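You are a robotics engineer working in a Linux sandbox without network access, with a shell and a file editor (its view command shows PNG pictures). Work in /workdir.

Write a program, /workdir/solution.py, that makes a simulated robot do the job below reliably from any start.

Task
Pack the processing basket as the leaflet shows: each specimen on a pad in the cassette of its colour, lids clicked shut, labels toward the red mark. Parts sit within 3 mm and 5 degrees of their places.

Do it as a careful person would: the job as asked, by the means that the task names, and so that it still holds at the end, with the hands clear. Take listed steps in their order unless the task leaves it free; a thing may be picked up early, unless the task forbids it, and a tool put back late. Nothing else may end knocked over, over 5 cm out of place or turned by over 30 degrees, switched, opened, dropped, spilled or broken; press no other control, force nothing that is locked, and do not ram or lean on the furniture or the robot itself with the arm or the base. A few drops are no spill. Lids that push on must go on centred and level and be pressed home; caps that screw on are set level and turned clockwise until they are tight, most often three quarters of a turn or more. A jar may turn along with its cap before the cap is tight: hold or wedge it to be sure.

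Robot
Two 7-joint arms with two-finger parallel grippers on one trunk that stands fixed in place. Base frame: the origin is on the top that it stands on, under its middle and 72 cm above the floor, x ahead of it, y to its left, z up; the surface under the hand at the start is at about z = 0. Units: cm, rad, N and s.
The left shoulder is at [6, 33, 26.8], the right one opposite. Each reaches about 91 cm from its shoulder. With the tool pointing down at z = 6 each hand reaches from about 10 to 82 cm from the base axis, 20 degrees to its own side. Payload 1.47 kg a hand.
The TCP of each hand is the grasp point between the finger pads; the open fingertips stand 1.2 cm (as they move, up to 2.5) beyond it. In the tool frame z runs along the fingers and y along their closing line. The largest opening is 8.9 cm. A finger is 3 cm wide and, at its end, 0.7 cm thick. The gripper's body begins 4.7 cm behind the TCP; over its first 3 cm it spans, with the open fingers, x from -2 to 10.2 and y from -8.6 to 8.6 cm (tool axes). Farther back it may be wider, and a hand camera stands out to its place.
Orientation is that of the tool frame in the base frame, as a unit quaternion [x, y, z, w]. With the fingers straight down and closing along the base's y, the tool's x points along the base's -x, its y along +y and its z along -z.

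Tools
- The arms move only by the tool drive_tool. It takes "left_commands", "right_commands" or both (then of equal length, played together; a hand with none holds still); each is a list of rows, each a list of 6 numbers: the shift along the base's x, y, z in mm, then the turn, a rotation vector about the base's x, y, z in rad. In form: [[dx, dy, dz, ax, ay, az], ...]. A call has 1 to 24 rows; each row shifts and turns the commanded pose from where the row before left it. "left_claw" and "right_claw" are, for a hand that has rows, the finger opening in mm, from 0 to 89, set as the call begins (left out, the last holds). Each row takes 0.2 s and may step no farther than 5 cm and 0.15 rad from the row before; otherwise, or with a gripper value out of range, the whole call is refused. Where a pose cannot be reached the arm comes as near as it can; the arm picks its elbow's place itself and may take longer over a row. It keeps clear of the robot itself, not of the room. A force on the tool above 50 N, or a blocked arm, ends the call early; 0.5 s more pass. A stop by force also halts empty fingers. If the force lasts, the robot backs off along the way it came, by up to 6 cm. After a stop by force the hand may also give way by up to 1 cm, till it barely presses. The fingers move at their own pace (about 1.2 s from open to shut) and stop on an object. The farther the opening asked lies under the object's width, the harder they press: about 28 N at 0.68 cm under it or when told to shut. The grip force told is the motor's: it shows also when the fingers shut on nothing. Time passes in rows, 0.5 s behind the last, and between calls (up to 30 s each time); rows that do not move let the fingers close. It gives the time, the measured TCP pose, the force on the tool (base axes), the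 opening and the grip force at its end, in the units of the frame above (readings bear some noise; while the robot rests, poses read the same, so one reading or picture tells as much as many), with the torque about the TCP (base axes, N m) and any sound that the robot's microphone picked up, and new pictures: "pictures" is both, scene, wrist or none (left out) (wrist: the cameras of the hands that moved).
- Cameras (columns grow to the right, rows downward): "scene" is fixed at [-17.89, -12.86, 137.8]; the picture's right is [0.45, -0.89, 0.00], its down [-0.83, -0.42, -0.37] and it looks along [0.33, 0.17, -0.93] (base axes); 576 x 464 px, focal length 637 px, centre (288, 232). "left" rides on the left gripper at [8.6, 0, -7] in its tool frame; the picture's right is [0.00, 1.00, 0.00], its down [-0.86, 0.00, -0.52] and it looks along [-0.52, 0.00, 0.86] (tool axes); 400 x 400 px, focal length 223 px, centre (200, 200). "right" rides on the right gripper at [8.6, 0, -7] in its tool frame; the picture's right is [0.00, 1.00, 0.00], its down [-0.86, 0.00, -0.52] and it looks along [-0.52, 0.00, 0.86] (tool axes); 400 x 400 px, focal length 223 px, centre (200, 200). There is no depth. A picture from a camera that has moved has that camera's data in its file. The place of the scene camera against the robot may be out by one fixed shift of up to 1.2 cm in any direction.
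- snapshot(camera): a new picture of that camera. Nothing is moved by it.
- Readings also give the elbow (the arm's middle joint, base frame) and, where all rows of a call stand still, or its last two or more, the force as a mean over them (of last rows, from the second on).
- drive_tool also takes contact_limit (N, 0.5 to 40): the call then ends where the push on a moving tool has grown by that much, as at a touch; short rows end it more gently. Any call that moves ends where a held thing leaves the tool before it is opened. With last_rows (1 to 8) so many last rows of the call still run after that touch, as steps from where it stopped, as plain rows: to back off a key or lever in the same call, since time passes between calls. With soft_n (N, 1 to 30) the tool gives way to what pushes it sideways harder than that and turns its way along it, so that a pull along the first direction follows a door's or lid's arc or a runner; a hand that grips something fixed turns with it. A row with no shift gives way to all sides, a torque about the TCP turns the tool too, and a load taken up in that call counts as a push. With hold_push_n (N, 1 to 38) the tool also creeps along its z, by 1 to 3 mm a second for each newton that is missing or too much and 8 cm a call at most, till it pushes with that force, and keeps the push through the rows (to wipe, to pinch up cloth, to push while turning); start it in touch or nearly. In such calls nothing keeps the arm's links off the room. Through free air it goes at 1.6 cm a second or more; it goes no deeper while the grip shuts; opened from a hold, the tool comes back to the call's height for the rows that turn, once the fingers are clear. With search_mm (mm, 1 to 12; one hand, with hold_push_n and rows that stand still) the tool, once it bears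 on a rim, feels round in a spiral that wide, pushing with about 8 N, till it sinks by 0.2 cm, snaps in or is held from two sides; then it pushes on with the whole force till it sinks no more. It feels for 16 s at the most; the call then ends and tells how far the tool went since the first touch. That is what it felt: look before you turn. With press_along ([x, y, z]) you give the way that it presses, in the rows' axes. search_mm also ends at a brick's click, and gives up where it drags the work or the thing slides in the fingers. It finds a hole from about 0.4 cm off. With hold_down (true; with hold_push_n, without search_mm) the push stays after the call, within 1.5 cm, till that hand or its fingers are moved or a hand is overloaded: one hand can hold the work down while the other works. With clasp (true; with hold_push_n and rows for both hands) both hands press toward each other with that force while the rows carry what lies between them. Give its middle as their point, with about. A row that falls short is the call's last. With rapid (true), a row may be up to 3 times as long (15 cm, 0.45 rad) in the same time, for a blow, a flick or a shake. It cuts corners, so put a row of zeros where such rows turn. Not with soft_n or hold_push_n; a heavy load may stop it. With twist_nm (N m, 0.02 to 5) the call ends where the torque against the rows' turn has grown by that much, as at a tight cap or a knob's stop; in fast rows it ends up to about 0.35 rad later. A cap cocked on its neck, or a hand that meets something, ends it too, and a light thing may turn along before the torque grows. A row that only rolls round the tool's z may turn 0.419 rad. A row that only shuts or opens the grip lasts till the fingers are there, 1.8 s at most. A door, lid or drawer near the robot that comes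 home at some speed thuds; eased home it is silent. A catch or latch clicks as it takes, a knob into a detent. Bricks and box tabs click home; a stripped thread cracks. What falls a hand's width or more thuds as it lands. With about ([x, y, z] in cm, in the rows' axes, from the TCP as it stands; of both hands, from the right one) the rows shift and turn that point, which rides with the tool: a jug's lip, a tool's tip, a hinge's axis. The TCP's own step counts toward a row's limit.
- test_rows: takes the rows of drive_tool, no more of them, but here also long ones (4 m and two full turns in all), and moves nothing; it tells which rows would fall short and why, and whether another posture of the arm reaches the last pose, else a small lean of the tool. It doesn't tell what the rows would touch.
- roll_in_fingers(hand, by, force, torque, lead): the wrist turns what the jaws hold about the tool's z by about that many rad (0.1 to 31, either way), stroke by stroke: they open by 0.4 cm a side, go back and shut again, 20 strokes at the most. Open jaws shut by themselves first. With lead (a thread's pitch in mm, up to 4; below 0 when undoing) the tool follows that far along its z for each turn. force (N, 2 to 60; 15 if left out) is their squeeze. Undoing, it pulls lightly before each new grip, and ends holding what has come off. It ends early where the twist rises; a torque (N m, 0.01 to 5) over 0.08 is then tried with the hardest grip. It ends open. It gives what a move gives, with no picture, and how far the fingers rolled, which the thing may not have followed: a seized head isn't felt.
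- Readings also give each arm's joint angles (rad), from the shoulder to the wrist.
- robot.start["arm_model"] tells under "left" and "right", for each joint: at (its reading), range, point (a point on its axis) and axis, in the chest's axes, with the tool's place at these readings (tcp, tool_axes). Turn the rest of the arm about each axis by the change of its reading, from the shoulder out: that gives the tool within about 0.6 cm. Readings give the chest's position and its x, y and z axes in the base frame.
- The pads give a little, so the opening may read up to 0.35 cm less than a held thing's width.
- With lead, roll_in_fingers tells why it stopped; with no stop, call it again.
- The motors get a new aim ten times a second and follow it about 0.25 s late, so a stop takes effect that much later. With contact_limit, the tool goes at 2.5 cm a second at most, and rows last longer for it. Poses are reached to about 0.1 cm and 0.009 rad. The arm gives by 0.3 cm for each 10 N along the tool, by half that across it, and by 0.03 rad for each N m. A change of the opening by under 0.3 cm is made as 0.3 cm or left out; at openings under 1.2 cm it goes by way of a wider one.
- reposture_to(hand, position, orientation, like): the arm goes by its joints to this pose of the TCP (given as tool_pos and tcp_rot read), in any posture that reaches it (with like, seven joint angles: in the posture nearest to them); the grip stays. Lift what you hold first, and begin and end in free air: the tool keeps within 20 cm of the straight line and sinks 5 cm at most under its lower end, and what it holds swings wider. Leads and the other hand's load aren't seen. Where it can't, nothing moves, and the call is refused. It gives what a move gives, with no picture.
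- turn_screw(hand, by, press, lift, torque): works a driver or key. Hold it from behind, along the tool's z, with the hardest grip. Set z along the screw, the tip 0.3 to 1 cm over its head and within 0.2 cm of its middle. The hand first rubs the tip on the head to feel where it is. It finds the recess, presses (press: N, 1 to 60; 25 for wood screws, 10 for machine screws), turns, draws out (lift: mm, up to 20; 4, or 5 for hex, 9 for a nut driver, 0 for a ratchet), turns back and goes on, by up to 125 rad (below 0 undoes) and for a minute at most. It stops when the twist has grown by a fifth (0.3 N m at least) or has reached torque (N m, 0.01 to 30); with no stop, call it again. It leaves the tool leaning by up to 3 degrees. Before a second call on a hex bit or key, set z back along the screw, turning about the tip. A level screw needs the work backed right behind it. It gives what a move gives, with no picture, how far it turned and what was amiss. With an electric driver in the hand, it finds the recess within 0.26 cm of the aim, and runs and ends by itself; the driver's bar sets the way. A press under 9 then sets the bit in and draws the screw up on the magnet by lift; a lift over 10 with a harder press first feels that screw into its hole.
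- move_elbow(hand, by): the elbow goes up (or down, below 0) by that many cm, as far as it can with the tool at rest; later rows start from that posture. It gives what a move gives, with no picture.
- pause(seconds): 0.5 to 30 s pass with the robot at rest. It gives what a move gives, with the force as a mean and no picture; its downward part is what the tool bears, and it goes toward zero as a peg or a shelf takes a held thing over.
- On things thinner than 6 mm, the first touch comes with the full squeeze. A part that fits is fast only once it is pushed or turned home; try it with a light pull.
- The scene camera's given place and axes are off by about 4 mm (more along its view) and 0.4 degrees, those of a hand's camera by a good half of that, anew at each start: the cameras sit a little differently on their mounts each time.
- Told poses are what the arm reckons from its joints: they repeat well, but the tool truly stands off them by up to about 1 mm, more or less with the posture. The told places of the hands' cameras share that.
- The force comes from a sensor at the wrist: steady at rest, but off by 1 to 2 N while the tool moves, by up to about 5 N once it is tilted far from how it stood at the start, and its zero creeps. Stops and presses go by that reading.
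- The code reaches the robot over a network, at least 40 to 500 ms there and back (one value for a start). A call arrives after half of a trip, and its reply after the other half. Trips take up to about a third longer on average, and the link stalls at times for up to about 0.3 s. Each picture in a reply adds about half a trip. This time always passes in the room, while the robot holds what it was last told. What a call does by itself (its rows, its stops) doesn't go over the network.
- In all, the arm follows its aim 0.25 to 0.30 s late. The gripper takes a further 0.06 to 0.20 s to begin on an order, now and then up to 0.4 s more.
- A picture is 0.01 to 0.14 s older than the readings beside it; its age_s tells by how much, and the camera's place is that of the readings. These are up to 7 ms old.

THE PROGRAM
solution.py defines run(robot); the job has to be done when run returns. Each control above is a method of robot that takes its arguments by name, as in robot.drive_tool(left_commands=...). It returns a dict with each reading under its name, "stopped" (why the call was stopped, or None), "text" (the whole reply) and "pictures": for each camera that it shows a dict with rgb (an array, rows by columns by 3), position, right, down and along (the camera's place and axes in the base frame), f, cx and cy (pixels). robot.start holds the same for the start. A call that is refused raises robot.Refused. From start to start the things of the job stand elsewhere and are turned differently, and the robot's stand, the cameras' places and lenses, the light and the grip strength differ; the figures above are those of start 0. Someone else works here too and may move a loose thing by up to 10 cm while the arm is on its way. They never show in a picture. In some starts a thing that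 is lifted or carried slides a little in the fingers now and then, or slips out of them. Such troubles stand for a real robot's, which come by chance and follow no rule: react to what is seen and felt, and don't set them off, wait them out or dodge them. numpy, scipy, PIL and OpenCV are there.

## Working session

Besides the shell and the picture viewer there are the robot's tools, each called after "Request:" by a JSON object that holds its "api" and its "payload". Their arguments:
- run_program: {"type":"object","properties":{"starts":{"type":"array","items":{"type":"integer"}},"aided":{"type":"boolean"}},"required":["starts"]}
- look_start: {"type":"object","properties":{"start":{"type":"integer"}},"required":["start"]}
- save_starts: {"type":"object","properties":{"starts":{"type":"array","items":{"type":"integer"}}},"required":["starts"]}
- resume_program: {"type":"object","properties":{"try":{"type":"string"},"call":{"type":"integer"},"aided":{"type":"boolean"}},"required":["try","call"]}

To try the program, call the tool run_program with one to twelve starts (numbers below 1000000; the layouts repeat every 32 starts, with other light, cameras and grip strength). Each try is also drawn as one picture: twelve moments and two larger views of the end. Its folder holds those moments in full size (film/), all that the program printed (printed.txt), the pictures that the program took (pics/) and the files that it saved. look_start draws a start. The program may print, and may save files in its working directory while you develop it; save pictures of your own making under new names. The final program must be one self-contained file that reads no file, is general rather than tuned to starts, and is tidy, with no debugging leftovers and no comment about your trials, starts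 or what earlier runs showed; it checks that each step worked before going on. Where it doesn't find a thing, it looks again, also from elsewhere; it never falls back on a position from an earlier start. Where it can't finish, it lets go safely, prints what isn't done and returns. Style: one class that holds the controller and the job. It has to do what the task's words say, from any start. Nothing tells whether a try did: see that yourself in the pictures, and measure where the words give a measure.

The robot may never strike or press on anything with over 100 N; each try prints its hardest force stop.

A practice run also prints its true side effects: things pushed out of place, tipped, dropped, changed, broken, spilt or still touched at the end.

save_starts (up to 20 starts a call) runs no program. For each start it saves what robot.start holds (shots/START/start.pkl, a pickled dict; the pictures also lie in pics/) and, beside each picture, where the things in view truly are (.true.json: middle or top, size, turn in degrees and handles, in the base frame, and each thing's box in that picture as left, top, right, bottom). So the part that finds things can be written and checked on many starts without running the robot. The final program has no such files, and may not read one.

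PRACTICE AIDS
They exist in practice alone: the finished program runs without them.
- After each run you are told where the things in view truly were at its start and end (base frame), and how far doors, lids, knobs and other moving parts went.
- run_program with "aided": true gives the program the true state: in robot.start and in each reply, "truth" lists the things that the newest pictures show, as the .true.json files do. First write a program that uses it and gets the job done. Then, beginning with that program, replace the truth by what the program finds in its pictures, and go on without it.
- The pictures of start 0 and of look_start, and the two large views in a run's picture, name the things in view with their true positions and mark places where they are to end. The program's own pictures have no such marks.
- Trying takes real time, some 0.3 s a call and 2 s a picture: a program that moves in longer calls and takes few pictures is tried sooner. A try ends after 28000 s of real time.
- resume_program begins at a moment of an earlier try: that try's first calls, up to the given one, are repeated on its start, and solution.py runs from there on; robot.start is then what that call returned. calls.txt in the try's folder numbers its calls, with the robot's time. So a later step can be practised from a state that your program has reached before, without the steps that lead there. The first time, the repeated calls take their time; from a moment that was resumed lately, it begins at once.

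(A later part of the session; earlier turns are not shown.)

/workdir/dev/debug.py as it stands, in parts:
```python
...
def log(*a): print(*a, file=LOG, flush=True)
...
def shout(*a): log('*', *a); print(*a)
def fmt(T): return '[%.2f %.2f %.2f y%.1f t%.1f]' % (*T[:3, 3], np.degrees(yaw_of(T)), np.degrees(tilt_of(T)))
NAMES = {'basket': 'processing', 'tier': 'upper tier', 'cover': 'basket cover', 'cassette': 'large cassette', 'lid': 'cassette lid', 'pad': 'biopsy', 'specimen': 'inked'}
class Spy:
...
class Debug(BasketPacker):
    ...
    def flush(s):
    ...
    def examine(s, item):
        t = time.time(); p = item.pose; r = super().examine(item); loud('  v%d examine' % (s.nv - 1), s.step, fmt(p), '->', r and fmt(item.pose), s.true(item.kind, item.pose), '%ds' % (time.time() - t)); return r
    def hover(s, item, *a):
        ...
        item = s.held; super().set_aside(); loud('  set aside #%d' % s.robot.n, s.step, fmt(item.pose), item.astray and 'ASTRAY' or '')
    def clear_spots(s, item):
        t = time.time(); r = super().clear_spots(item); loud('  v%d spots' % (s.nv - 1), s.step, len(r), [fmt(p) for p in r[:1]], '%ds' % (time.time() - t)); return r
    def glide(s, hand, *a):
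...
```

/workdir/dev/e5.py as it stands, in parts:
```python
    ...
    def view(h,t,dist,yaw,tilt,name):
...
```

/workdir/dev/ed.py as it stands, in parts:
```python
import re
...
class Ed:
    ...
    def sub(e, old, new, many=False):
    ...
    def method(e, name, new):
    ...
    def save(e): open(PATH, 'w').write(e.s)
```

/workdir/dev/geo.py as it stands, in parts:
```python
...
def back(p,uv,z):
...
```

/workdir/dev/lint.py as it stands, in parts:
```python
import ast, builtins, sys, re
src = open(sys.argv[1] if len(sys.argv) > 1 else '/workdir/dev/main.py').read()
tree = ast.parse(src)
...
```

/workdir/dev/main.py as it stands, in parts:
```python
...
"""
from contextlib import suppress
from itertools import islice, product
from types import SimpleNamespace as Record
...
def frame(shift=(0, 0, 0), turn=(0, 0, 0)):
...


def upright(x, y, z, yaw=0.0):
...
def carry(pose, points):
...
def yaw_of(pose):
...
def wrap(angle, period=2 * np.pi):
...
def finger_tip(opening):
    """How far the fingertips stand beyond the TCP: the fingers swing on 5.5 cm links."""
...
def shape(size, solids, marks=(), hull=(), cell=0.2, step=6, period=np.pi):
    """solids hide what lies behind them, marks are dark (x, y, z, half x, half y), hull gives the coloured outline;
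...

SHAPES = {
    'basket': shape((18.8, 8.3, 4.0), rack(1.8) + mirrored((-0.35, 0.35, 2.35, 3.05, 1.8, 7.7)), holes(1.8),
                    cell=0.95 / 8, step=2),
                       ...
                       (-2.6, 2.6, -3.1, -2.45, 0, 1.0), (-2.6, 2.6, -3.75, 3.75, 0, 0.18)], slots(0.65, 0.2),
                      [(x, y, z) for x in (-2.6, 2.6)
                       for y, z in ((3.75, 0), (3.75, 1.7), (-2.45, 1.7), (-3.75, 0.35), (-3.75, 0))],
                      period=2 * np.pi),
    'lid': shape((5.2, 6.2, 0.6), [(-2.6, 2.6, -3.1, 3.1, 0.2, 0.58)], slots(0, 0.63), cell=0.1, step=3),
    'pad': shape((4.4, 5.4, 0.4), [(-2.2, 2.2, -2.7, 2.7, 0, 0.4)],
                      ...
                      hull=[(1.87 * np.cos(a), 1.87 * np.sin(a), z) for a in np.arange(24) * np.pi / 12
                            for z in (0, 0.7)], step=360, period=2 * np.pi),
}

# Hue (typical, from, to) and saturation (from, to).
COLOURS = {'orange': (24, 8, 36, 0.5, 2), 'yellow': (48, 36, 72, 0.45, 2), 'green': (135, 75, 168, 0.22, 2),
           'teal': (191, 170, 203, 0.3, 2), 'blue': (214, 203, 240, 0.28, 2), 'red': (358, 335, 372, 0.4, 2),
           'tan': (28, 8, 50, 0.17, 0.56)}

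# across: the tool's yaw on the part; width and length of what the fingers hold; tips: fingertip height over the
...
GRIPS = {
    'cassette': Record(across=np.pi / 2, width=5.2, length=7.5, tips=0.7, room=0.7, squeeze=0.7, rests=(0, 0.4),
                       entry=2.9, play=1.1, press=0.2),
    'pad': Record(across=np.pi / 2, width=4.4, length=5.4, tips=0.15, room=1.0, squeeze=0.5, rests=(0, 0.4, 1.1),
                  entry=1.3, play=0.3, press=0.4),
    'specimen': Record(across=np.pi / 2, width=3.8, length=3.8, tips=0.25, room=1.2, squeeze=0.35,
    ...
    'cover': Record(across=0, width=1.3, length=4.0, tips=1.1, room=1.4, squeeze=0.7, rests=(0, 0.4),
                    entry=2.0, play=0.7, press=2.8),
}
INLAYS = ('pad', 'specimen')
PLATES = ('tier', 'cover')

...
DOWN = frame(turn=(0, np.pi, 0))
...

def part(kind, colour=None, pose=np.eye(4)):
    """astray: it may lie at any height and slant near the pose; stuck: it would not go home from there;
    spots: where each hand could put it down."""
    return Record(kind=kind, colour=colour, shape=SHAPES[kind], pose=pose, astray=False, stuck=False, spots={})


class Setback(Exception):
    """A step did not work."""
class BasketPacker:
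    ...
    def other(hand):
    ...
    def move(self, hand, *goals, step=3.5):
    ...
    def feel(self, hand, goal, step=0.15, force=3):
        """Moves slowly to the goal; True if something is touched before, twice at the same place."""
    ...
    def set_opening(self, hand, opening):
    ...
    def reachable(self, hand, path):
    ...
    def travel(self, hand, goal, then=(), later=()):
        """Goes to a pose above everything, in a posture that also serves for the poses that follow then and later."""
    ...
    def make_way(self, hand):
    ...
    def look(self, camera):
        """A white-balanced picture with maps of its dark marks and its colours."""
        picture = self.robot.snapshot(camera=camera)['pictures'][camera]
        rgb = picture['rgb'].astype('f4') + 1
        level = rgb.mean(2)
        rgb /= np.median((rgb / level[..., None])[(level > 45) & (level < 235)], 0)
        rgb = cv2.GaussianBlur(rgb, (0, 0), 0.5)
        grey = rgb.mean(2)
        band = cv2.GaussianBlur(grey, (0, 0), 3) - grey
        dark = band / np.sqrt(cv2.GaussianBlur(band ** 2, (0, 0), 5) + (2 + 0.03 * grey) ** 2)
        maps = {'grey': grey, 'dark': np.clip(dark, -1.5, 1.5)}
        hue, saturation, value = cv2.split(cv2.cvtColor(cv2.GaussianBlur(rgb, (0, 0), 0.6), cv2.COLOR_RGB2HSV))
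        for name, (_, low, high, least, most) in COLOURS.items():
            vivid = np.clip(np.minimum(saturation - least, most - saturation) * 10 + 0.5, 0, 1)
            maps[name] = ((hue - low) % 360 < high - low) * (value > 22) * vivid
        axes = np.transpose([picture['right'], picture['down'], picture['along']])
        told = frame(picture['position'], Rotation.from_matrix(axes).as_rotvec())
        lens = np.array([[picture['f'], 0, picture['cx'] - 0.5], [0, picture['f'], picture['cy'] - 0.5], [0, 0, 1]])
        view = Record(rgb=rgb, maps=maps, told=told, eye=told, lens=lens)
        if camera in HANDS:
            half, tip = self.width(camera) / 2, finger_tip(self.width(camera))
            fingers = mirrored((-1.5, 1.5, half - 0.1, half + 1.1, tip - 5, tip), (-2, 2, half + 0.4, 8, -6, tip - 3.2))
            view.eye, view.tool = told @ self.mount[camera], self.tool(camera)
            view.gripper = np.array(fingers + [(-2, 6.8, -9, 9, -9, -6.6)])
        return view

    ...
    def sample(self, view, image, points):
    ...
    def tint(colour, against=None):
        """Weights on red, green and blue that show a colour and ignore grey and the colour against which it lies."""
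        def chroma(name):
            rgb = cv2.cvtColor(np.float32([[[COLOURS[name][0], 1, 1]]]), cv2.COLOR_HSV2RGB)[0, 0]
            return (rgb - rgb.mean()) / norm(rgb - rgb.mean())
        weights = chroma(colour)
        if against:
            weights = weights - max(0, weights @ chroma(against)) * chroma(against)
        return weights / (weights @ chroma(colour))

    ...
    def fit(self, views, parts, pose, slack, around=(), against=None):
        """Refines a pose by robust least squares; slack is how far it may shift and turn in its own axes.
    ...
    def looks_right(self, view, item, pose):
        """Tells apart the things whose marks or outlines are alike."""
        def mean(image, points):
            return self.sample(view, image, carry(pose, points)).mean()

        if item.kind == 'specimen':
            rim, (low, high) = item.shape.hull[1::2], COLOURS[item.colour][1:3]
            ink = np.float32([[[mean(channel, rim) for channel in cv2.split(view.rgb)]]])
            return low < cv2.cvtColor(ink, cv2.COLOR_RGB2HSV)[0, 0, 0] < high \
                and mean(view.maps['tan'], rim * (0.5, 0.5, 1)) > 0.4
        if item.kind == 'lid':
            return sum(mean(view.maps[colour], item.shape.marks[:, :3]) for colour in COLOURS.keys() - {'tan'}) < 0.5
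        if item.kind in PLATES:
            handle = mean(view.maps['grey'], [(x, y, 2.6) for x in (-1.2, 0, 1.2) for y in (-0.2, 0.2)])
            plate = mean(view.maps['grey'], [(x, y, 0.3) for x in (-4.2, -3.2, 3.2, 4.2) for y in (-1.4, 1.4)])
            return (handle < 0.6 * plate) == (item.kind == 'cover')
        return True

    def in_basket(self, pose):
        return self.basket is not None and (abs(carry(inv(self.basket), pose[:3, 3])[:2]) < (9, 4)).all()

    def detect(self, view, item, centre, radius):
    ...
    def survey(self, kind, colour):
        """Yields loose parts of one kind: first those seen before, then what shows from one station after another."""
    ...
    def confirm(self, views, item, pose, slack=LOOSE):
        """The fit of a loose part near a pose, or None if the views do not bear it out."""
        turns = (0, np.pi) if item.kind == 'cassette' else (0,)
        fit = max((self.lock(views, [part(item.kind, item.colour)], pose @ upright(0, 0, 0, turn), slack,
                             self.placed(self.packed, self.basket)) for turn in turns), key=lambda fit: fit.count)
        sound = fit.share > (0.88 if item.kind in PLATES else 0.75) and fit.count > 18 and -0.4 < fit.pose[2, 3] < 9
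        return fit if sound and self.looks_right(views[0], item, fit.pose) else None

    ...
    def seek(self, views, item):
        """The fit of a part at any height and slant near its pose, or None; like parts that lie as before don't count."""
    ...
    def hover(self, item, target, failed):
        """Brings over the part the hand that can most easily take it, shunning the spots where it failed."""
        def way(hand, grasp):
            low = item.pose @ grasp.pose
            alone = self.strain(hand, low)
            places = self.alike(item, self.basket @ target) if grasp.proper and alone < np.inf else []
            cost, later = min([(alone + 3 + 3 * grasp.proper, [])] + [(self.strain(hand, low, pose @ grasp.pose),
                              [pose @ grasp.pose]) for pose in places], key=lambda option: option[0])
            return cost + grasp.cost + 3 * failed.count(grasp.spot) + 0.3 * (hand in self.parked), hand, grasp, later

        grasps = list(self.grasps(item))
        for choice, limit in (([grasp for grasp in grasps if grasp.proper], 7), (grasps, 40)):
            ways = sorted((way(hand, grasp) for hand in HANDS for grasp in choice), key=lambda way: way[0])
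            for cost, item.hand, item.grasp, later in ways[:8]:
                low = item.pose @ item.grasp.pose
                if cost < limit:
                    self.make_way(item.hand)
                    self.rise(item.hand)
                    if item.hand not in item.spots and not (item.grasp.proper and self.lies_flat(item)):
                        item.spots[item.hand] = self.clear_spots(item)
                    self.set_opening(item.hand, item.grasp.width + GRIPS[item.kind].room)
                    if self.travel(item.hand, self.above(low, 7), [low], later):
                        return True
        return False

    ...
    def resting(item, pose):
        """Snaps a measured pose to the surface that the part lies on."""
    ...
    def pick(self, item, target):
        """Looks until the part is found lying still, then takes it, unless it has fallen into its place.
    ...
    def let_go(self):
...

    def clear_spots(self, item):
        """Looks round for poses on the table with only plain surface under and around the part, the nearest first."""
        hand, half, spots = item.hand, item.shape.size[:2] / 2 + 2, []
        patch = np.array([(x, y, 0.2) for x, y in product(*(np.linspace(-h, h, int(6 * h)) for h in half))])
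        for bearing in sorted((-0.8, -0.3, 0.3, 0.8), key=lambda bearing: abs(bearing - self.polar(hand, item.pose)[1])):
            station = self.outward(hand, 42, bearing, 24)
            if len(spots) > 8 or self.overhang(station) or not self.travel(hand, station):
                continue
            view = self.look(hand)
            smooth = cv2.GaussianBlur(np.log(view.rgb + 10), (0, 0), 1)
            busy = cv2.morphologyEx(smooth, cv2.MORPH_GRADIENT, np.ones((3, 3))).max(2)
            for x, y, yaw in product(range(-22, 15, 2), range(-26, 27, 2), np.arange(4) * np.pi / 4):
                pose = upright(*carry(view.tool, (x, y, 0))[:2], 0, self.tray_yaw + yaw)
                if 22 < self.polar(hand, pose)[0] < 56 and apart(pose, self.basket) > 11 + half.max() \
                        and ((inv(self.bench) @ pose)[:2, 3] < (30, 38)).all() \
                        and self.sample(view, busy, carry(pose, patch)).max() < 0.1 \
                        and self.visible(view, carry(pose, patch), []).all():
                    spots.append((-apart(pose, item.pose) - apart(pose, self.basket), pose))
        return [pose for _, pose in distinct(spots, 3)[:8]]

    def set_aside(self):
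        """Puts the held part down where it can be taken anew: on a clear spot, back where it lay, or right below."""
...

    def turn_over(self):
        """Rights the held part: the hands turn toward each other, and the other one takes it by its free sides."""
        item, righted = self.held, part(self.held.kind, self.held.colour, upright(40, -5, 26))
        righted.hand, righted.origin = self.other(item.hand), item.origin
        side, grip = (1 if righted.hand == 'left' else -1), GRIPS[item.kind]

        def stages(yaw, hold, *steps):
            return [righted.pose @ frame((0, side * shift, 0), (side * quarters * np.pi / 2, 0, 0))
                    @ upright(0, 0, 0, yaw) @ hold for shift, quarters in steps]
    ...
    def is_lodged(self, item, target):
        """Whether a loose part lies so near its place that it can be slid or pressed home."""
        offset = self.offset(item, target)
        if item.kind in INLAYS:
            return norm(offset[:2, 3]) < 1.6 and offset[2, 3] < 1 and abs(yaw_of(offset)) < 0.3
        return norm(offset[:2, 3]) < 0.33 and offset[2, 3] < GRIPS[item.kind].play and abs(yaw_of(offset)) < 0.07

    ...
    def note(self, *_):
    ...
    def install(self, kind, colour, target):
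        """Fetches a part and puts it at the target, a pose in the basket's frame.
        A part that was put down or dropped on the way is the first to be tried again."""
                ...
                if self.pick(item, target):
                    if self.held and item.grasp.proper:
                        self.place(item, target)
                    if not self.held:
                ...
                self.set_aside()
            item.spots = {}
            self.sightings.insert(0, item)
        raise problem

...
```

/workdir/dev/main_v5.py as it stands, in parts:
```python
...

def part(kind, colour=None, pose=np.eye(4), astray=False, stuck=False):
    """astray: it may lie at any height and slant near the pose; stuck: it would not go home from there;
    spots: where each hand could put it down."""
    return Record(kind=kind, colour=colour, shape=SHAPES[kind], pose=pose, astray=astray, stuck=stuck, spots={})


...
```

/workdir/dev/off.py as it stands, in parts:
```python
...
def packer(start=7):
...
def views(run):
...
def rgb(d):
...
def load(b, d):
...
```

Request:
{"api": "run_program", "payload": {"starts": [0], "aided": true}}

```text
start 0: the program ran to its end; ended at 383 s after 177 calls; force stops 0; side effects: none; picture: runs/021_start0/film.png
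truly, at the start (base frame, cm): processing basket middle [27.5, 13.2, 3.9], turned -102.0 degrees; upper tier middle [43.1, 37.8, 1.7], turned -91.0 degrees; large cassette middle [32.9, 52.4, 1.3], turned -91.0 degrees; biopsy pad middle [20.7, -3.9, 1.3], turned -91.0 degrees; inked specimen middle [28.2, -20.0, 1.3], turned -91.0 degrees; large cassette middle [22.3, 33.1, 1.3], turned -91.0 degrees; biopsy pad middle [20.5, -11.9, 1.3], turned -91.0 degrees; inked specimen middle [28.5, -4.0, 1.3], turned -91.0 degrees; large cassette middle [24.4, 53.0, 1.3], turned -168.0 degrees; biopsy pad middle [20.4, -19.9, 1.3], turned -91.0 degrees; inked specimen middle [28.1, -28.0, 1.3], turned -91.0 degrees; large cassette middle [22.5, 42.6, 1.3], turned -91.0 degrees; biopsy pad middle [20.3, -27.9, 1.3], turned -91.0 degrees; inked specimen middle [28.3, -12.0, 1.3], turned -91.0 degrees; basket cover middle [32.8, 37.9, 1.8], turned -91.0 degrees; cassette lid middle [36.8, -4.1, 1.4], turned -91.0 degrees
truly, at the end (base frame, cm): processing basket middle [27.5, 13.2, 3.9], turned -102.0 degrees; upper tier middle [43.1, 37.8, 1.7], turned -91.0 degrees; large cassette middle [10.9, 6.6, 0.9], turned 42.0 degrees; biopsy pad middle [20.7, -3.9, 1.3], turned -91.0 degrees; inked specimen middle [28.2, -20.0, 1.3], turned -91.0 degrees; large cassette middle [22.3, 33.1, 1.3], turned -91.0 degrees; biopsy pad middle [20.5, -11.9, 1.3], turned -91.0 degrees; inked specimen middle [48.2, -15.2, 0.4], turned 84.0 degrees; large cassette middle [24.4, 53.0, 1.3], turned -168.0 degrees; biopsy pad middle [20.4, -19.9, 1.3], turned -91.0 degrees; inked specimen middle [28.1, -28.0, 1.3], turned -91.0 degrees; large cassette middle [22.5, 42.6, 1.3], turned -91.0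 degrees; biopsy pad middle [20.3, -27.9, 1.3], turned -91.0 degrees; inked specimen middle [28.3, -12.0, 1.3], turned -91.0 degrees; basket cover middle [32.8, 37.9, 1.8], turned -91.0 degrees; cassette lid middle [48.0, -6.9, 0.3], turned 177.0 degrees
```

```bash
cd /workdir; sed -n '/^== lid/,$p' runs/021_start0/log.txt | cut -c1-210 | head -90
```

```text
== lid 22
  v10 detect lid None 30 ['[36.83 -4.05 1.10 y-90.4 t0.0]', '[36.67 -12.05 1.10 y-90.4 t0.0]', '[36.51 -20.05 1.10 y-90.4 t0.0]', '[36.35 -28.05 1.10 y-90.4 t0.0]']
  #27 drive left t 54.8 [28.82, 45.46, 29.99] F [-0.1, -0.1, 0.2] w 6.19 0.0 q [-0.5 -0.8 -0.   2.5 -0.   1.4  0. ]   
  hover #29 lid left (0, 0) cost 0.0 [36.83 -4.05 13.00 y-0.4 t0.0] [ 0.8  0.2  0.1  2.1 -0.   0.8 -2.3] 12s
  v11 inspect lid True [36.77 -4.14 1.10 y-90.8 t0.0] err [-0.03 -0.04  0.  ] yaw 0.2 tilt 0 (60/60)
  v12 both [36.74 -4.13 1.12 y-90.8 t0.5] err [-0.06 -0.03  0.02] yaw 0.2 tilt 0 (120/120)
  #35 drive left t 67.8 [36.8, -4.19, 3.52] F [-0.3, 0.1, 0.2] w 5.21 27.3 q [ 0.8  0.4  0.   2.2 -0.   0.6 -2.3]   
*   v13 spots lid 4 ['[47.99 -6.93 0.00 y-3.4 t0.0]'] 5s
  #46 drive right t 92.1 [28.79, -45.49, 30.02] F [-0.1, -0.2, -0.1] w 7.39 0.0 q [-0.5 -0.8 -0.   2.5 -0.   1.4  0. ]   
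  #51 drive right t 103.8 [40.04, -6.32, 26.03] F [1.9, -0.1, -0.2] w 6.19 27.1 q [ 0.5 -0.  -0.5  2.6  1.6  1.5 -2.5]   
  #52 drive left t 104.9 [40.09, -2.58, 26.0] F [-0.6, -0.1, 1.1] w 5.87 0.1 q [ 2.1 -1.7 -1.7  2.6 -0.5  0.  -2.7]   
  #62 drive right t 127.4 [48.02, -6.9, 2.12] F [-0.2, -0.4, 0.3] w 6.19 27.1 q [ 0.5  0.4  0.   2.1 -0.   0.6 -2.5]  stopped in row 7 (right hand): TOUCH 
  #63 drive right t 128.4 [48.03, -6.89, 2.12] F [-0.1, -0.2, 0.3] w 6.19 27.1 q [ 0.5  0.4  0.   2.1 -0.   0.6 -2.5]  stopped in row 2 (right hand): TOUCH 
  #64 drive right t 130.1 [48.03, -6.89, 2.12] F [-0.2, 0.0, 0.2] w 6.88 0.1 q [ 0.5  0.4  0.   2.1 -0.   0.6 -2.5]   
*   set aside #65 lid [48.03 -6.89 0.18 y-3.4 t0.1] 
  v17 both [36.61 -12.14 1.02 y-91.1 t0.2] err [-11.39  -5.24   1.02] yaw -88.1 tilt 180 (89/89)
  v17 both [36.61 -12.54 1.02 y-91.2 t0.3] err [-11.39  -5.64   1.02] yaw -88.2 tilt 180 (81/92)
  v17 both [36.63 -11.73 1.03 y-91.1 t0.2] err [-11.37  -4.83   1.03] yaw -88.1 tilt 180 (78/86)
  v17 both [37.01 -12.15 1.01 y-91.2 t0.4] err [-10.99  -5.25   1.01] yaw -88.2 tilt 180 (48/93)
  v17 both [36.60 -12.14 1.01 y-91.2 t0.2] err [-11.4   -5.24   1.01] yaw -88.2 tilt 180 (83/86)
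  v19 both [36.65 -12.11 1.07 y-91.1 t0.3] err [-11.35  -5.21   1.07] yaw -88.1 tilt 180 (40/40)
  v19 both [36.64 -12.51 1.07 y-91.2 t0.2] err [-11.36  -5.61   1.07] yaw -88.2 tilt 180 (36/40)
  v19 both [36.66 -11.71 1.07 y-91.2 t0.3] err [-11.34  -4.81   1.07] yaw -88.2 tilt 180 (36/40)
  v19 both [37.06 -12.12 1.07 y-91.1 t0.4] err [-10.94  -5.22   1.07] yaw -88.1 tilt 180 (20/40)
  v19 both [36.26 -12.11 1.06 y-91.1 t0.1] err [-11.74  -5.21   1.06] yaw -88.1 tilt 180 (20/32)
*   v19 examine lid [48.03 -6.89 0.18 y-3.4 t0.1] -> False err [0.03 0.01 0.18] yaw -0.4 tilt 180 74s
== cassette 75
  v20 detect cassette yellow 30 ['[33.33 52.36 0.40 y-93.4 t0.0]']
  hover #80 cassette left (0, 0) cost 0.0 [33.33 52.36 13.00 y-3.4 t0.0] [-0.6 -0.3  0.   2.7  0.   0.8  2.5] 5s
  v21 inspect cassette True [32.91 52.41 0.40 y-90.9 t0.0] err [ 0.01  0.01 -0.05] yaw 0.1 tilt 0 (21/50)
  v22 both [32.91 52.41 0.51 y-90.9 t0.3] err [0.02 0.01 0.06] yaw 0.1 tilt 0 (100/100)
  #86 drive left t 196.8 [32.84, 52.36, 3.36] F [-0.3, -0.5, 0.2] w 5.21 27.1 q [-0.6 -0.   0.   2.8  0.   0.4  2.5]   
*   v24 spots cassette 8 ['[11.00 6.58 0.00 y41.6 t0.0]'] 12s
  #99 drive right t 224.7 [28.84, -45.48, 30.02] F [-0.2, -0.1, 0.2] w 8.68 0.0 q [-0.5 -0.8 -0.   2.5 -0.   1.4  0. ]   
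  #104 drive right t 236.5 [40.02, -4.88, 26.03] F [1.6, -1.4, 0.2] w 7.49 27.2 q [ 0.6 -0.  -0.4  2.6  1.7  1.5 -2.6]   
  #105 drive left t 237.8 [39.96, -2.09, 25.94] F [-0.9, -0.6, 1.0] w 5.87 0.1 q [ 2.  -1.7 -1.7  2.6 -0.6  0.  -2.7]   
  #115 drive right t 261.7 [11.03, 6.66, 1.79] F [-0.2, -0.6, 0.7] w 7.49 26.8 q [ 1.4  0.2  0.   2.5 -0.   0.4  0.7]  stopped in row 6 (right hand): TOUCH 
  #116 drive right t 262.8 [11.03, 6.67, 1.79] F [-0.2, -0.4, 0.6] w 7.49 27.3 q [ 1.4  0.2  0.   2.5 -0.   0.4  0.7]  stopped in row 2 (right hand): TOUCH 
  #117 drive right t 264.1 [11.03, 6.67, 1.78] F [-0.2, -0.1, 0.1] w 8.21 0.1 q [ 1.4  0.2  0.   2.5 -0.   0.4  0.7]   
*   set aside #118 cassette [11.03 6.66 0.19 y-138.3 t0.3] 
*   v30 examine cassette [11.03 6.66 0.19 y-138.3 t0.3] -> False err [0.13 0.07 0.14] yaw 179.7 tilt 180 41s
== specimen 128
  v31 detect specimen green 30 ['[28.47 -4.01 0.90 y-93.4 t0.0]']
  #132 drive left t 298.8 [28.8, 45.43, 29.95] F [0.2, -0.2, 0.1] w 5.0 0.1 q [-0.5 -0.8 -0.   2.5 -0.   1.4  0. ]   
  hover #134 specimen left (0, 0) cost 0.0 [28.47 -4.01 13.00 y-3.4 t0.0] [ 0.9  0.   0.1  2.3 -0.   0.8 -2.2] 11s
  v32 inspect specimen True [28.53 -4.00 0.90 y-93.4 t0.0] err [ 0.03  0.   -0.05] yaw -2.4 tilt 0 (26/26)
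  v33 both [28.57 -4.01 0.77 y-93.4 t0.2] err [ 0.07 -0.01 -0.18] yaw -2.4 tilt 0 (52/52)
  #140 drive left t 311.7 [28.5, -4.05, 3.6] F [-0.1, -0.3, 0.3] w 3.8 10.1 q [ 1.   0.2  0.   2.4 -0.   0.5 -2.2]   
*   v34 spots specimen 4 ['[48.16 -15.32 0.00 y-93.4 t0.0]'] 6s
  #151 drive right t 335.7 [28.83, -45.5, 30.01] F [-0.6, 0.1, 0.2] w 5.0 0.2 q [-0.5 -0.8 -0.   2.5 -0.   1.4  0. ]   
  #156 drive right t 346.9 [39.95, -6.63, 26.04] F [-1.5, -0.9, 0.0] w 3.8 12.1 q [ 0.5 -0.  -0.5  2.6  1.6  1.5 -2.5]   
  #157 drive left t 348.2 [39.92, -2.26, 26.03] F [-0.4, -0.3, 0.9] w 4.56 0.1 q [ 2.1 -1.6 -1.7  2.6 -0.5  0.  -2.8]   
  #167 drive right t 371.6 [48.2, -15.27, 2.48] F [-1.0, 0.0, 0.8] w 3.8 10.9 q [ 0.4  0.3  0.   2.3 -0.   0.5 -1.1]  stopped in row 7 (right hand): TOUCH 
  #168 drive right t 372.7 [48.19, -15.27, 2.48] F [-1.0, 0.3, 0.6] w 3.8 11.2 q [ 0.4  0.3  0.   2.3 -0.   0.5 -1.1]  stopped in row 2 (right hand): TOUCH 
  #169 drive right t 374.4 [48.2, -15.27, 2.48] F [-0.6, 0.1, 0.3] w 4.52 0.1 q [ 0.4  0.3  0.   2.3 -0.   0.5 -1.1]   
*   set aside #170 specimen [48.19 -15.28 0.17 y-93.3 t0.2] 
*   v38 examine specimen [48.19 -15.28 0.17 y-93.3 t0.2] -> [48.16 -15.23 0.00 y-93.4 t0.0] err [-0.04 -0.03 -0.05] yaw -177.4 tilt 180 5s
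```

View /workdir/runs/021_start0/film.png

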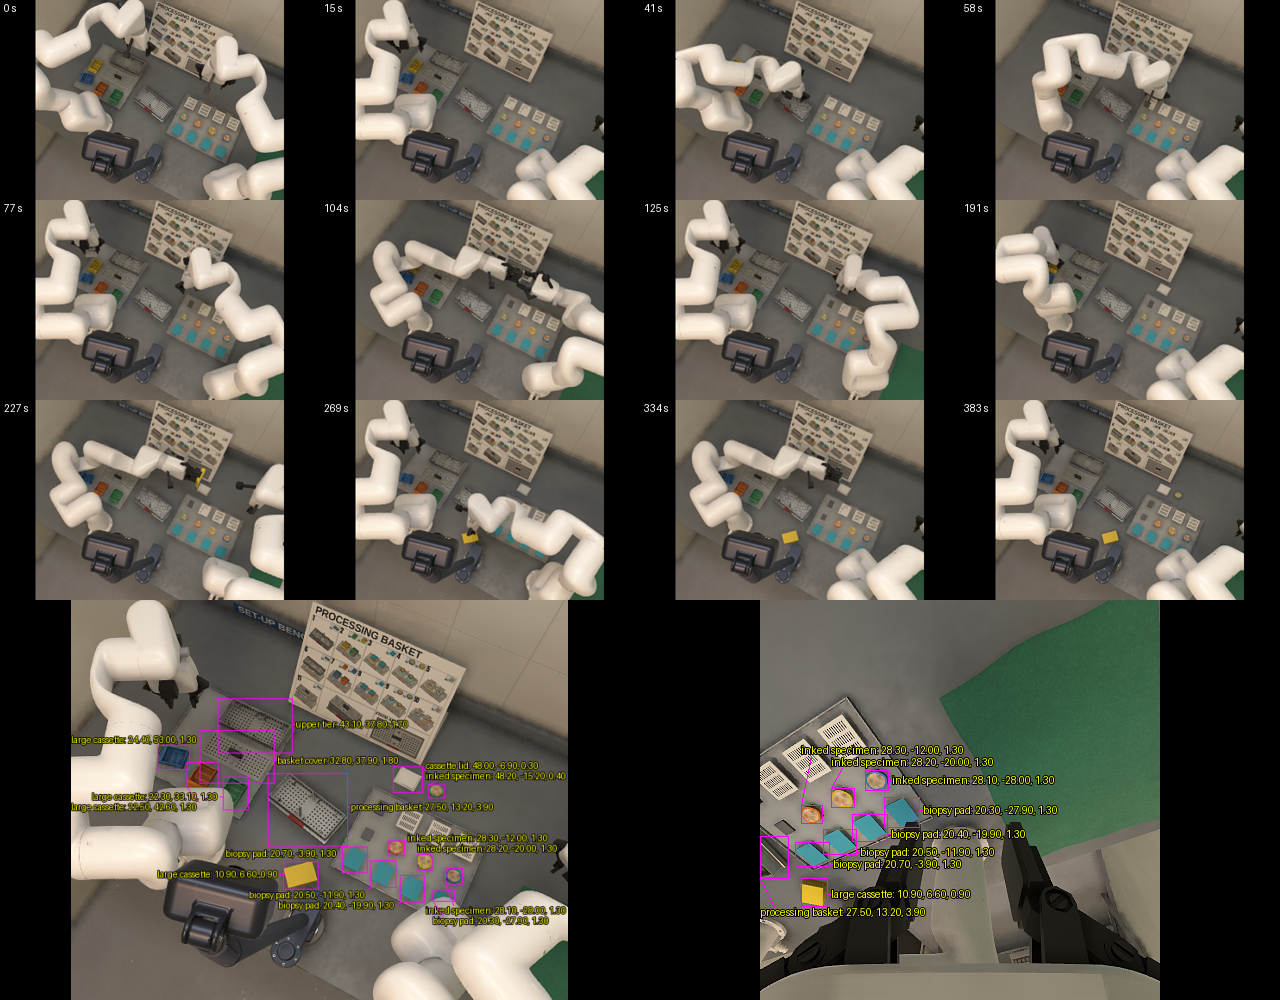

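```bash
cd /workdir; python3 dev/show.py 021_start0 /tmp/a.png 3 1.5 14 15 16 18 26 37
```

```text
(no output)
```

View /tmp/a.png

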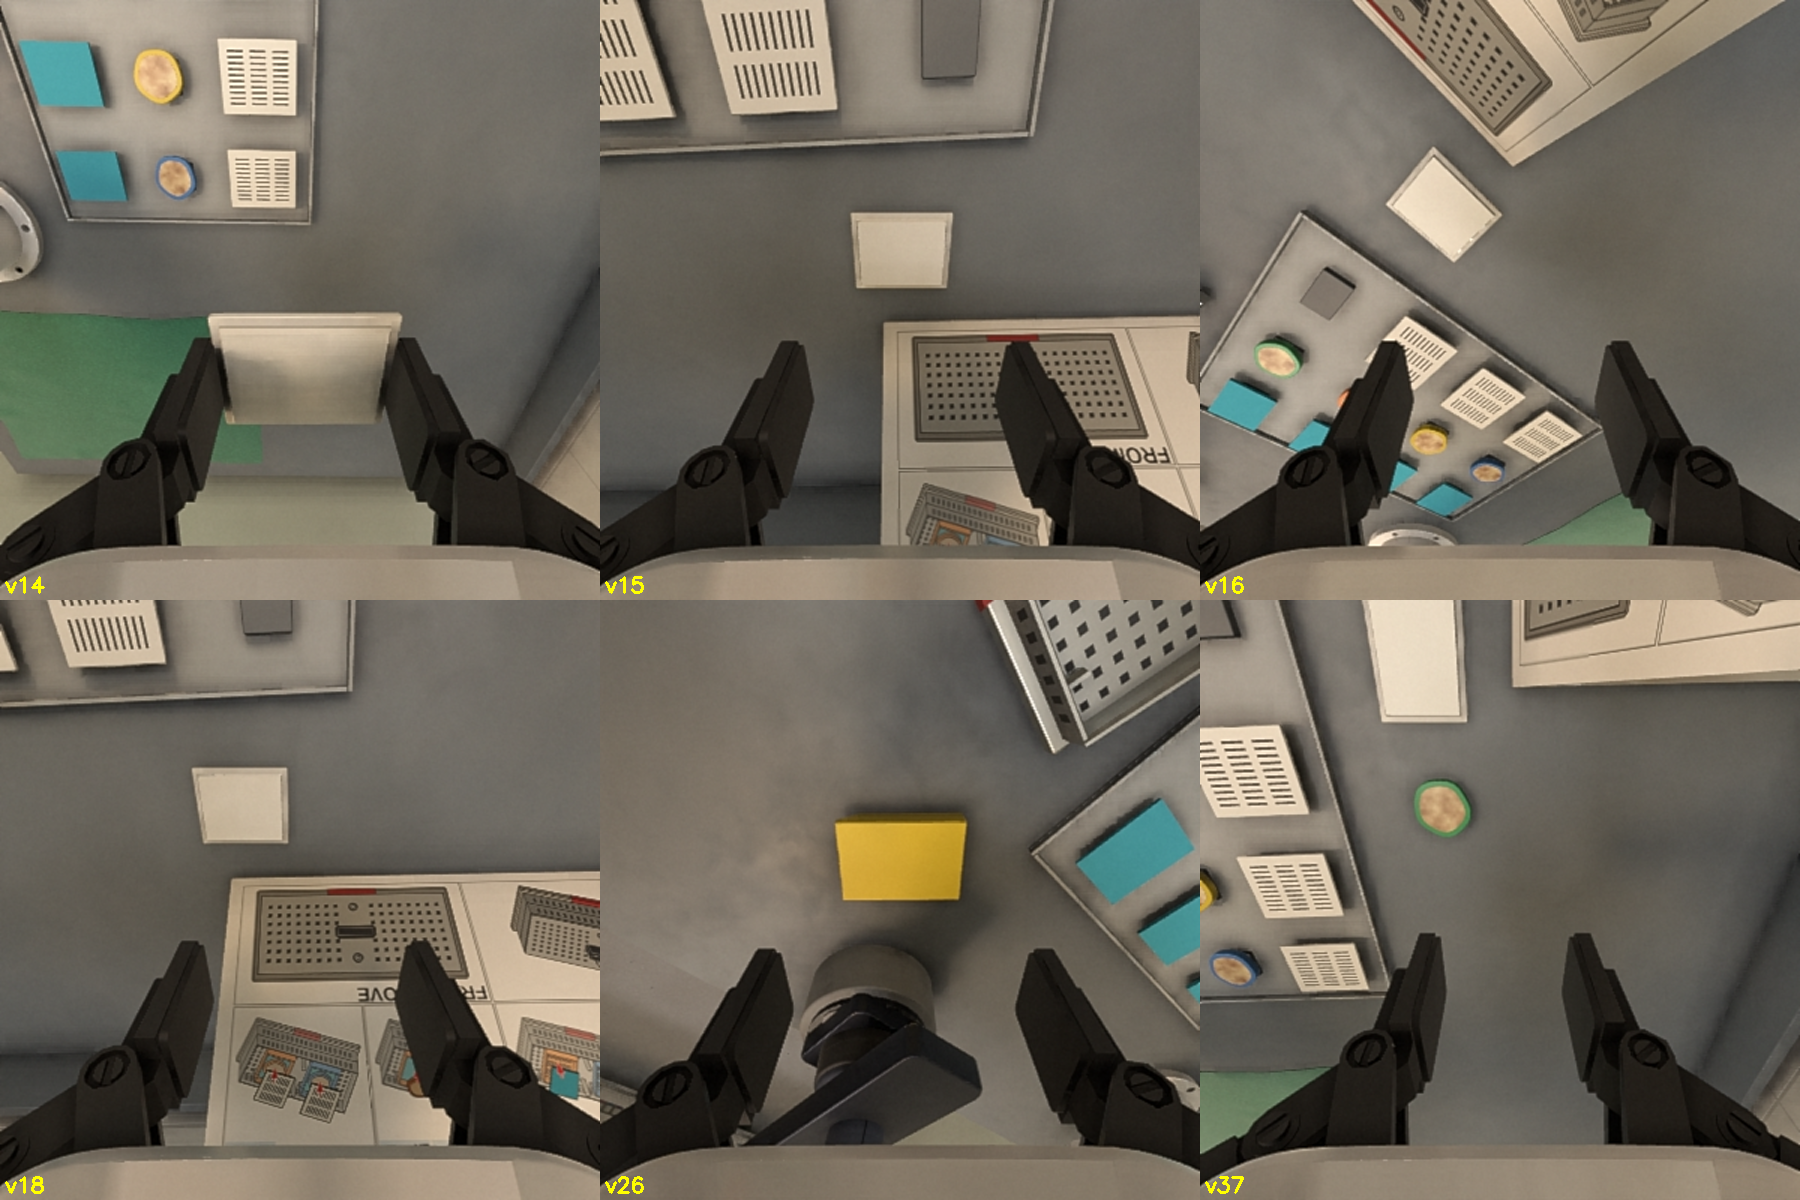

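```bash
cd /workdir; cat > /tmp/e.py <<'E'
import sys; sys.path.insert(0,'/workdir/dev')
from ed import Ed
e=Ed()
e.sub('''                            for z in (0, 0.7)], step=360, period=2 * np.pi),
}
''','''                            for z in (0, 0.7)], step=360, period=2 * np.pi),
    'upturned cassette': shape((5.2, 7.5, 1.7), [(-2.6, 2.6, -3.75, 3.75, 0, 1.7)],
                               hull=[(x, y, 1.7 - z) for x in (-2.6, 2.6) for y, z in CASSETTE_SIDE]),
    'upturned lid': shape((5.2, 6.2, 0.3), [(-2.6, 2.6, -3.1, 3.1, 0, 0.3)],
                          hull=[(x, y, 0.3) for x in (-2.6, 2.6) for y in (-3.1, 3.1)]),
}
UPTURNED = {'cassette': 'upturned cassette', 'lid': 'upturned lid'}
''')
e.sub('''                      [(x, y, z) for x in (-2.6, 2.6)
                       for y, z in ((3.75, 0), (3.75, 1.7), (-2.45, 1.7), (-3.75, 0.35), (-3.75, 0))],
                      period=2 * np.pi),
''','''                      [(x, y, z) for x in (-2.6, 2.6) for y, z in CASSETTE_SIDE], period=2 * np.pi),
''')
e.sub('''SHAPES = {
''','''CASSETTE_SIDE = ((3.75, 0), (3.75, 1.7), (-2.45, 1.7), (-3.75, 0.35), (-3.75, 0))
SHAPES = {
''')
e.sub('''                    entry=2.0, play=0.7, press=2.8),
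''','''                    entry=2.0, play=0.7, press=2.8),
    'upturned cassette': Record(across=np.pi / 2, width=5.2, length=7.5, tips=0.7, room=1.0, squeeze=0.7, rests=(0, 0.4)),
    'upturned lid': Record(across=np.pi / 2, width=5.2, length=6.2, tips=0.05, room=1.0, squeeze=0.7, rests=(0, 0.4, 1.1)),
''')
e.sub('''        maps = {'grey': grey, 'dark': np.clip(dark, -1.5, 1.5)}
''','''        pale = cv2.morphologyEx(np.log(rgb.min(2) + 10), cv2.MORPH_OPEN, np.ones((13, 13)))
        maps = {'grey': grey, 'dark': np.clip(dark, -1.5, 1.5), 'white': np.maximum(2.5 * (pale - np.median(pale)), 0)}
''')
e.sub('''        weights = chroma(colour)
''','''        if colour == 'white':
            return np.full(3, 1 / 3, 'f4')
        weights = chroma(colour)
''')
e.sub('''            return (handle < 0.6 * plate) == (item.kind == 'cover')
''','''            return (handle < 0.6 * plate) == (item.kind == 'cover')
        if item.kind in UPTURNED.values():
            face = [(x, y, item.shape.size[2]) for x, y in product(np.linspace(-1.7, 1.7, 13), repeat=2)]
            darker, lighter = np.percentile(self.sample(view, view.maps['grey'], carry(pose, face)), (20, 80))
            return darker > 0.87 * lighter and mean(view.maps[item.colour], face) > 0.3
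''')
e.sub("turns = (0, np.pi) if item.kind == 'cassette' else (0,)","turns = (0, np.pi) if 'cassette' in item.kind else (0,)")
e.method('examine', '''
    def view_pairs(self, item):
        """Yields a hand with two views of the place of a part, then likewise from the other side."""
        ways = [(hand, upright(*item.pose[:2, 3], 16, yaw_of(self.aim[hand]) + k * np.pi / 4) @ DOWN @ upright(-2, 0, 0))
                for hand in HANDS for k in range(8)]
        ways = sorted(((self.strain(*way) + 2 * (way[0] in self.parked), *way) for way in ways), key=lambda way: way[0])
        behind = next(way for way in ways if abs(wrap(yaw_of(way[2]) - yaw_of(ways[0][2]))) > 2)
        for strain, hand, pose in (ways[0], behind):
            self.make_way(hand)
            stops = (pose @ upright(0, side, 0) for side in (4, -4, 0, 8, -8) if strain < np.inf)
            if views := list(islice((self.look(hand) for stop in stops if self.travel(hand, stop)), 2)):
                yield hand, views

    def examine(self, item):
        """Updates the pose of a part that is astray; if it is found upside down, its kind says so."""
        guises = [item]
        if item.kind in UPTURNED:
            guises.append(part(UPTURNED[item.kind], item.colour or 'white', item.pose))
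        for guise, pairs in zip(guises, tee(self.view_pairs(item))):
            for item.hand, views in pairs:
                if fit := self.seek(views, guise):
                    item.kind, item.colour, item.shape = guise.kind, guise.colour, guise.shape
                    item.pose = self.resting(item, fit.pose)
                    return True
        return False
''')
e.sub("import islice, product","import islice, product, tee")
e.method('turn_over', '''
    def reach_out(self, hand, paths):
        """Follows the easiest of some paths of three poses that can be followed; returns its index."""
        for index, (start, near, end) in sorted(enumerate(paths), key=lambda path: self.strain(hand, path[1][0])):
            if self.travel(hand, start) and self.reachable(hand, [near, end]):
                self.move(hand, near)
                if not self.feel(hand, end, 0.5, 8):
                    return index
                self.move(hand, near, start)
        raise Setback('the hands cannot meet')

    def turn_over(self, kind, colour):
        """Rights the held part: the hands turn toward each other, and the other one takes it by its free sides."""
        item, grip, meeting = self.held, GRIPS[kind], upright(38, -5, 26)
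        giver, taker = item.hand, self.other(item.hand)
        side, width = 1 if taker == 'left' else -1, grip.width + grip.length - item.grasp.width

        def path(hold, *stages):
            return [meeting @ frame((0, side * y, 0), (side * quarters * np.pi / 2, 0, 0)) @ hold for y, quarters in stages]

        self.make_way(taker)
        item.spots[taker] = self.clear_spots(taker, part(kind, colour, meeting))
        self.set_opening(taker, width + 1.2)
        self.make_way(giver)
        turns = [upright(0, 0, 0, k * np.pi / 2) for k in range(4)]
        holds = [upright(0, 0, finger_tip(width) - 0.1, grip.across + (k + item.grasp.spot[0]) * np.pi / 2) @ DOWN
                 for k in (1, -1)]
        with ExitStack() as finally_:
            offers = [path(turn @ inv(item.pose), (-25, 0), (-8, 1), (0, 1)) for turn in turns]
            offer = self.reach_out(giver, offers)
            righted = turns[offer] @ upright(0, 0, SHAPES[kind].size[2]) @ DOWN
            takes = [path(righted @ hold, (25, 2), (8, 1), (0, 1)) for hold in holds]
''')
e.method('turn_over', '''
    def turn_over(self, kind, colour):
        """Rights the held part: the hands turn toward each other, and the other one takes it by its free sides."""
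        item, grip, meeting = self.held, GRIPS[kind], upright(38, -5, 26)
        giver, taker = item.hand, self.other(item.hand)
        side, width = 1 if taker == 'left' else -1, grip.width + grip.length - item.grasp.width

        def path(hold, *stages):
            return [meeting @ frame((0, side * y, 0), (side * quarters * np.pi / 2, 0, 0)) @ hold for y, quarters in stages]

        self.make_way(taker)
        item.spots[taker] = self.clear_spots(taker, part(kind, colour, meeting))
        self.set_opening(taker, width + 1.2)
        self.make_way(giver)
        turns = [upright(0, 0, 0, k * np.pi / 2) for k in range(4)]
        holds = [upright(0, 0, finger_tip(width) - 0.1, grip.across + (k + item.grasp.spot[0]) * np.pi / 2) @ DOWN
                 for k in (1, -1)]
        with self.reaching(giver, turns, lambda turn: path(turn @ inv(item.pose), (-25, 0), (-8, 1), (0, 1))) as turn:
            righted = turn @ upright(0, 0, SHAPES[kind].size[2]) @ DOWN
            with self.reaching(taker, holds, lambda hold: path(righted @ hold, (25, 2), (8, 1), (0, 1))) as hold:
                self.set_opening(taker, width - grip.squeeze)
                if abs(self.width(taker) - width) > 0.25:
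                    self.set_opening(taker, width + 1.2)
                    raise Setback(f'the {kind} could not be passed on')
                self.let_go()
                item.kind, item.colour, item.shape = kind, colour, SHAPES[kind]
                self.held, item.hand, item.pose, item.grasp = item, taker, inv(hold), Record(width=width, proper=False)
        self.make_way(taker)
''')
e.method('reach_out', '''
    @contextmanager
    def reaching(self, hand, options, path):
        """Keeps the hand at the end of the easiest option's path, three poses, and then takes it back."""
        for option in sorted(options, key=lambda option: self.strain(hand, path(option)[0])):
            start, near, end = path(option)
            if self.travel(hand, start) and self.reachable(hand, [near, end]):
                try:
                    self.move(hand, near)
                    if not self.feel(hand, end, 0.5, 8):
                        yield option
                        return
                finally:
                    self.move(hand, near, start)
        raise Setback('the hands cannot meet')
''')
e.sub("import suppress","import contextmanager, suppress")
e.sub("def clear_spots(self, item):","def clear_spots(self, hand, item):")
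e.sub("hand, half, spots = item.hand, item.shape.size[:2] / 2 + 2, []","half, spots = item.shape.size[:2] / 2 + 2, []")
e.sub("self.clear_spots(item)","self.clear_spots(item.hand, item)")
e.sub('''        offset = self.offset(item, target)
        if item.kind in INLAYS:
            return norm(offset[:2, 3]) < 1.6''','''        if item.kind in UPTURNED.values():
            return False
        offset = self.offset(item, target)
        if item.kind in INLAYS:
            return norm(offset[:2, 3]) < 1.6''')
e.sub('''                    if self.held and item.grasp.proper:
''','''                    if item.kind != kind:
                        self.turn_over(kind, colour)
                    if self.held and item.grasp.proper:
''')
e.sub('''            item.spots = {}
            self.sightings.insert(0, item)
''','''            self.sightings.insert(0, part(kind, colour, item.pose, item.astray or item.kind != kind, item.stuck))
''')
e.sub('''def part(kind, colour=None, pose=np.eye(4)):''','''def part(kind, colour=None, pose=np.eye(4), astray=False, stuck=False):''')
e.sub("astray=False, stuck=False, spots={})","astray=astray, stuck=stuck, spots={})")
e.save()
s=open('/workdir/dev/debug.py').read()
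s=s.replace("def clear_spots(s, item):","def clear_spots(s, *a):").replace("super().clear_spots(item)","super().clear_spots(*a)")
s=s.replace("'specimen': 'inked'}","'specimen': 'inked', 'upturned lid': 'cassette lid', 'upturned cassette': 'large cassette'}")
s=s.replace("s.step, fmt(p), '->', r and fmt(item.pose),","s.step, fmt(p), '->', r and fmt(item.pose), 'UPTURNED' * (' ' in item.kind),")
open('/workdir/dev/debug.py','w').write(s)
E
python3 /tmp/e.py; python3 dev/lint.py; grep -n "def reach\|def turn_over\|ExitStack" dev/main.py
cat > /tmp/t.py <<'E'
import sys,re,glob; sys.path.insert(0,'/workdir/dev')
from off import *
for run,pairs,kind,col,at in (('021_start0',((16,17),(18,19)),'upturned lid','white',(45,-9)),('021_start0',((27,28),(29,30)),'upturned cassette','yellow',(12,9)),('017_start17',((33,34),),'upturned cassette','green',(22,22))):
    b=packer(int(run.split('start')[1])); V=views(run)
    for p in pairs:
        vs=[load(b,V[i]) for i in p]; t=time.time()
        f=b.seek(vs,part(kind,col,upright(*at,5)))
        print(run,p,f and (fmt(f.pose),f.count,f.probes),round(time.time()-t),[(x['centre'],x['yaw'],x['tilt']) for x in V[p[0]]['truth'] if x.get('tilt',0)>90])
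E
python3 /tmp/t.py
```

```text
never called __init__
unknown attrs set()
unused top []
long lines [790, 1165, 1261] lines 1377
380:    def reachable(self, hand, path):
1080:    def reaching(self, hand, options, path):
1094:    def turn_over(self, kind, colour):
021_start0 (16, 17) ('[47.96 -6.98 -0.12 y176.6 t0.7]', np.int64(104), 104) 1 [([48.0, -6.9, 0.3], 177.0, 180)]
021_start0 (18, 19) ('[47.98 -6.95 -0.12 y176.5 t1.3]', np.int64(104), 104) 0 [([48.0, -6.9, 0.3], 177.0, 180)]
021_start0 (27, 28) ('[10.90 6.59 -0.06 y-137.9 t0.8]', np.int64(101), 121) 1 [([10.9, 6.6, 0.9], 42.0, 180), ([48.0, -6.9, 0.3], 177.0, 180)]
021_start0 (29, 30) ('[10.90 6.53 -0.07 y42.1 t1.1]', np.int64(116), 126) 1 [([10.9, 6.6, 0.9], 42.0, 180), ([48.0, -6.9, 0.3], 177.0, 180)]
017_start17 (33, 34) ('[20.62 21.05 0.19 y-33.3 t1.4]', np.int64(121), 121) 1 [([20.5, 21.0, 1.3], 147.0, 180)]
```

```bash
cd /workdir; cat > /tmp/fp.py <<'E'
import sys,re,glob; sys.path.insert(0,'/workdir/dev')
from off import *
runs=[r.split('/')[-1] for r in sorted(glob.glob('/workdir/runs/01[3-9]_start*'))]
seen=set()
for run in runs[::-1]:
    s=int(run.split('start')[1])
    if s in seen: continue
    seen.add(s)
    try:
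        b=packer(s); V=views(run); L=open('/workdir/runs/%s/log.txt'%run).read()
        for m in re.findall(r'v(\d+) inspect (?:8|17):lid True \[(\S+) (\S+)',L)[-1:]:
            i=int(m[0]); vs=[load(b,V[k]) for k in (i,i+1)]; t=time.time()
            f=b.seek(vs,part('upturned lid','white',upright(float(m[1])+3,float(m[2]),5)))
            print(run,i,f and (fmt(f.pose),f.count,f.probes),round(time.time()-t),flush=True)
    except Exception as e: print(run,repr(e))
E
(python3 /tmp/fp.py > /tmp/fp.txt 2>&1 &)
cat > dev/exp1.py <<'E'

class Flip(Debug):
    def install(s, kind, colour, target):
        if len(s.packed) in (1, 2, 7, 8):
            s.step = 'flip'; s.target = target; log('== flip', kind, s.robot.n)
            item = next(s.survey(kind, colour))
            try:
                assert s.pick(item, target)
                s.turn_over(kind, colour)
            except Setback as e:
                s.note(e)
            if s.held: s.set_aside()
            s.sightings.insert(0, part(kind, colour, item.pose, True))
        if len(s.packed) == 9: raise Setback('enough')
        super().install(kind, colour, target)
def run(robot):
    d = Flip(robot)
    try: d.run()
    except Exception: shout(traceback.format_exc()[-700:])
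    print(d.events)
    d.flush()
E
cat dev/main.py dev/debug.py dev/exp1.py > solution.py
```

```text
(no output)
```

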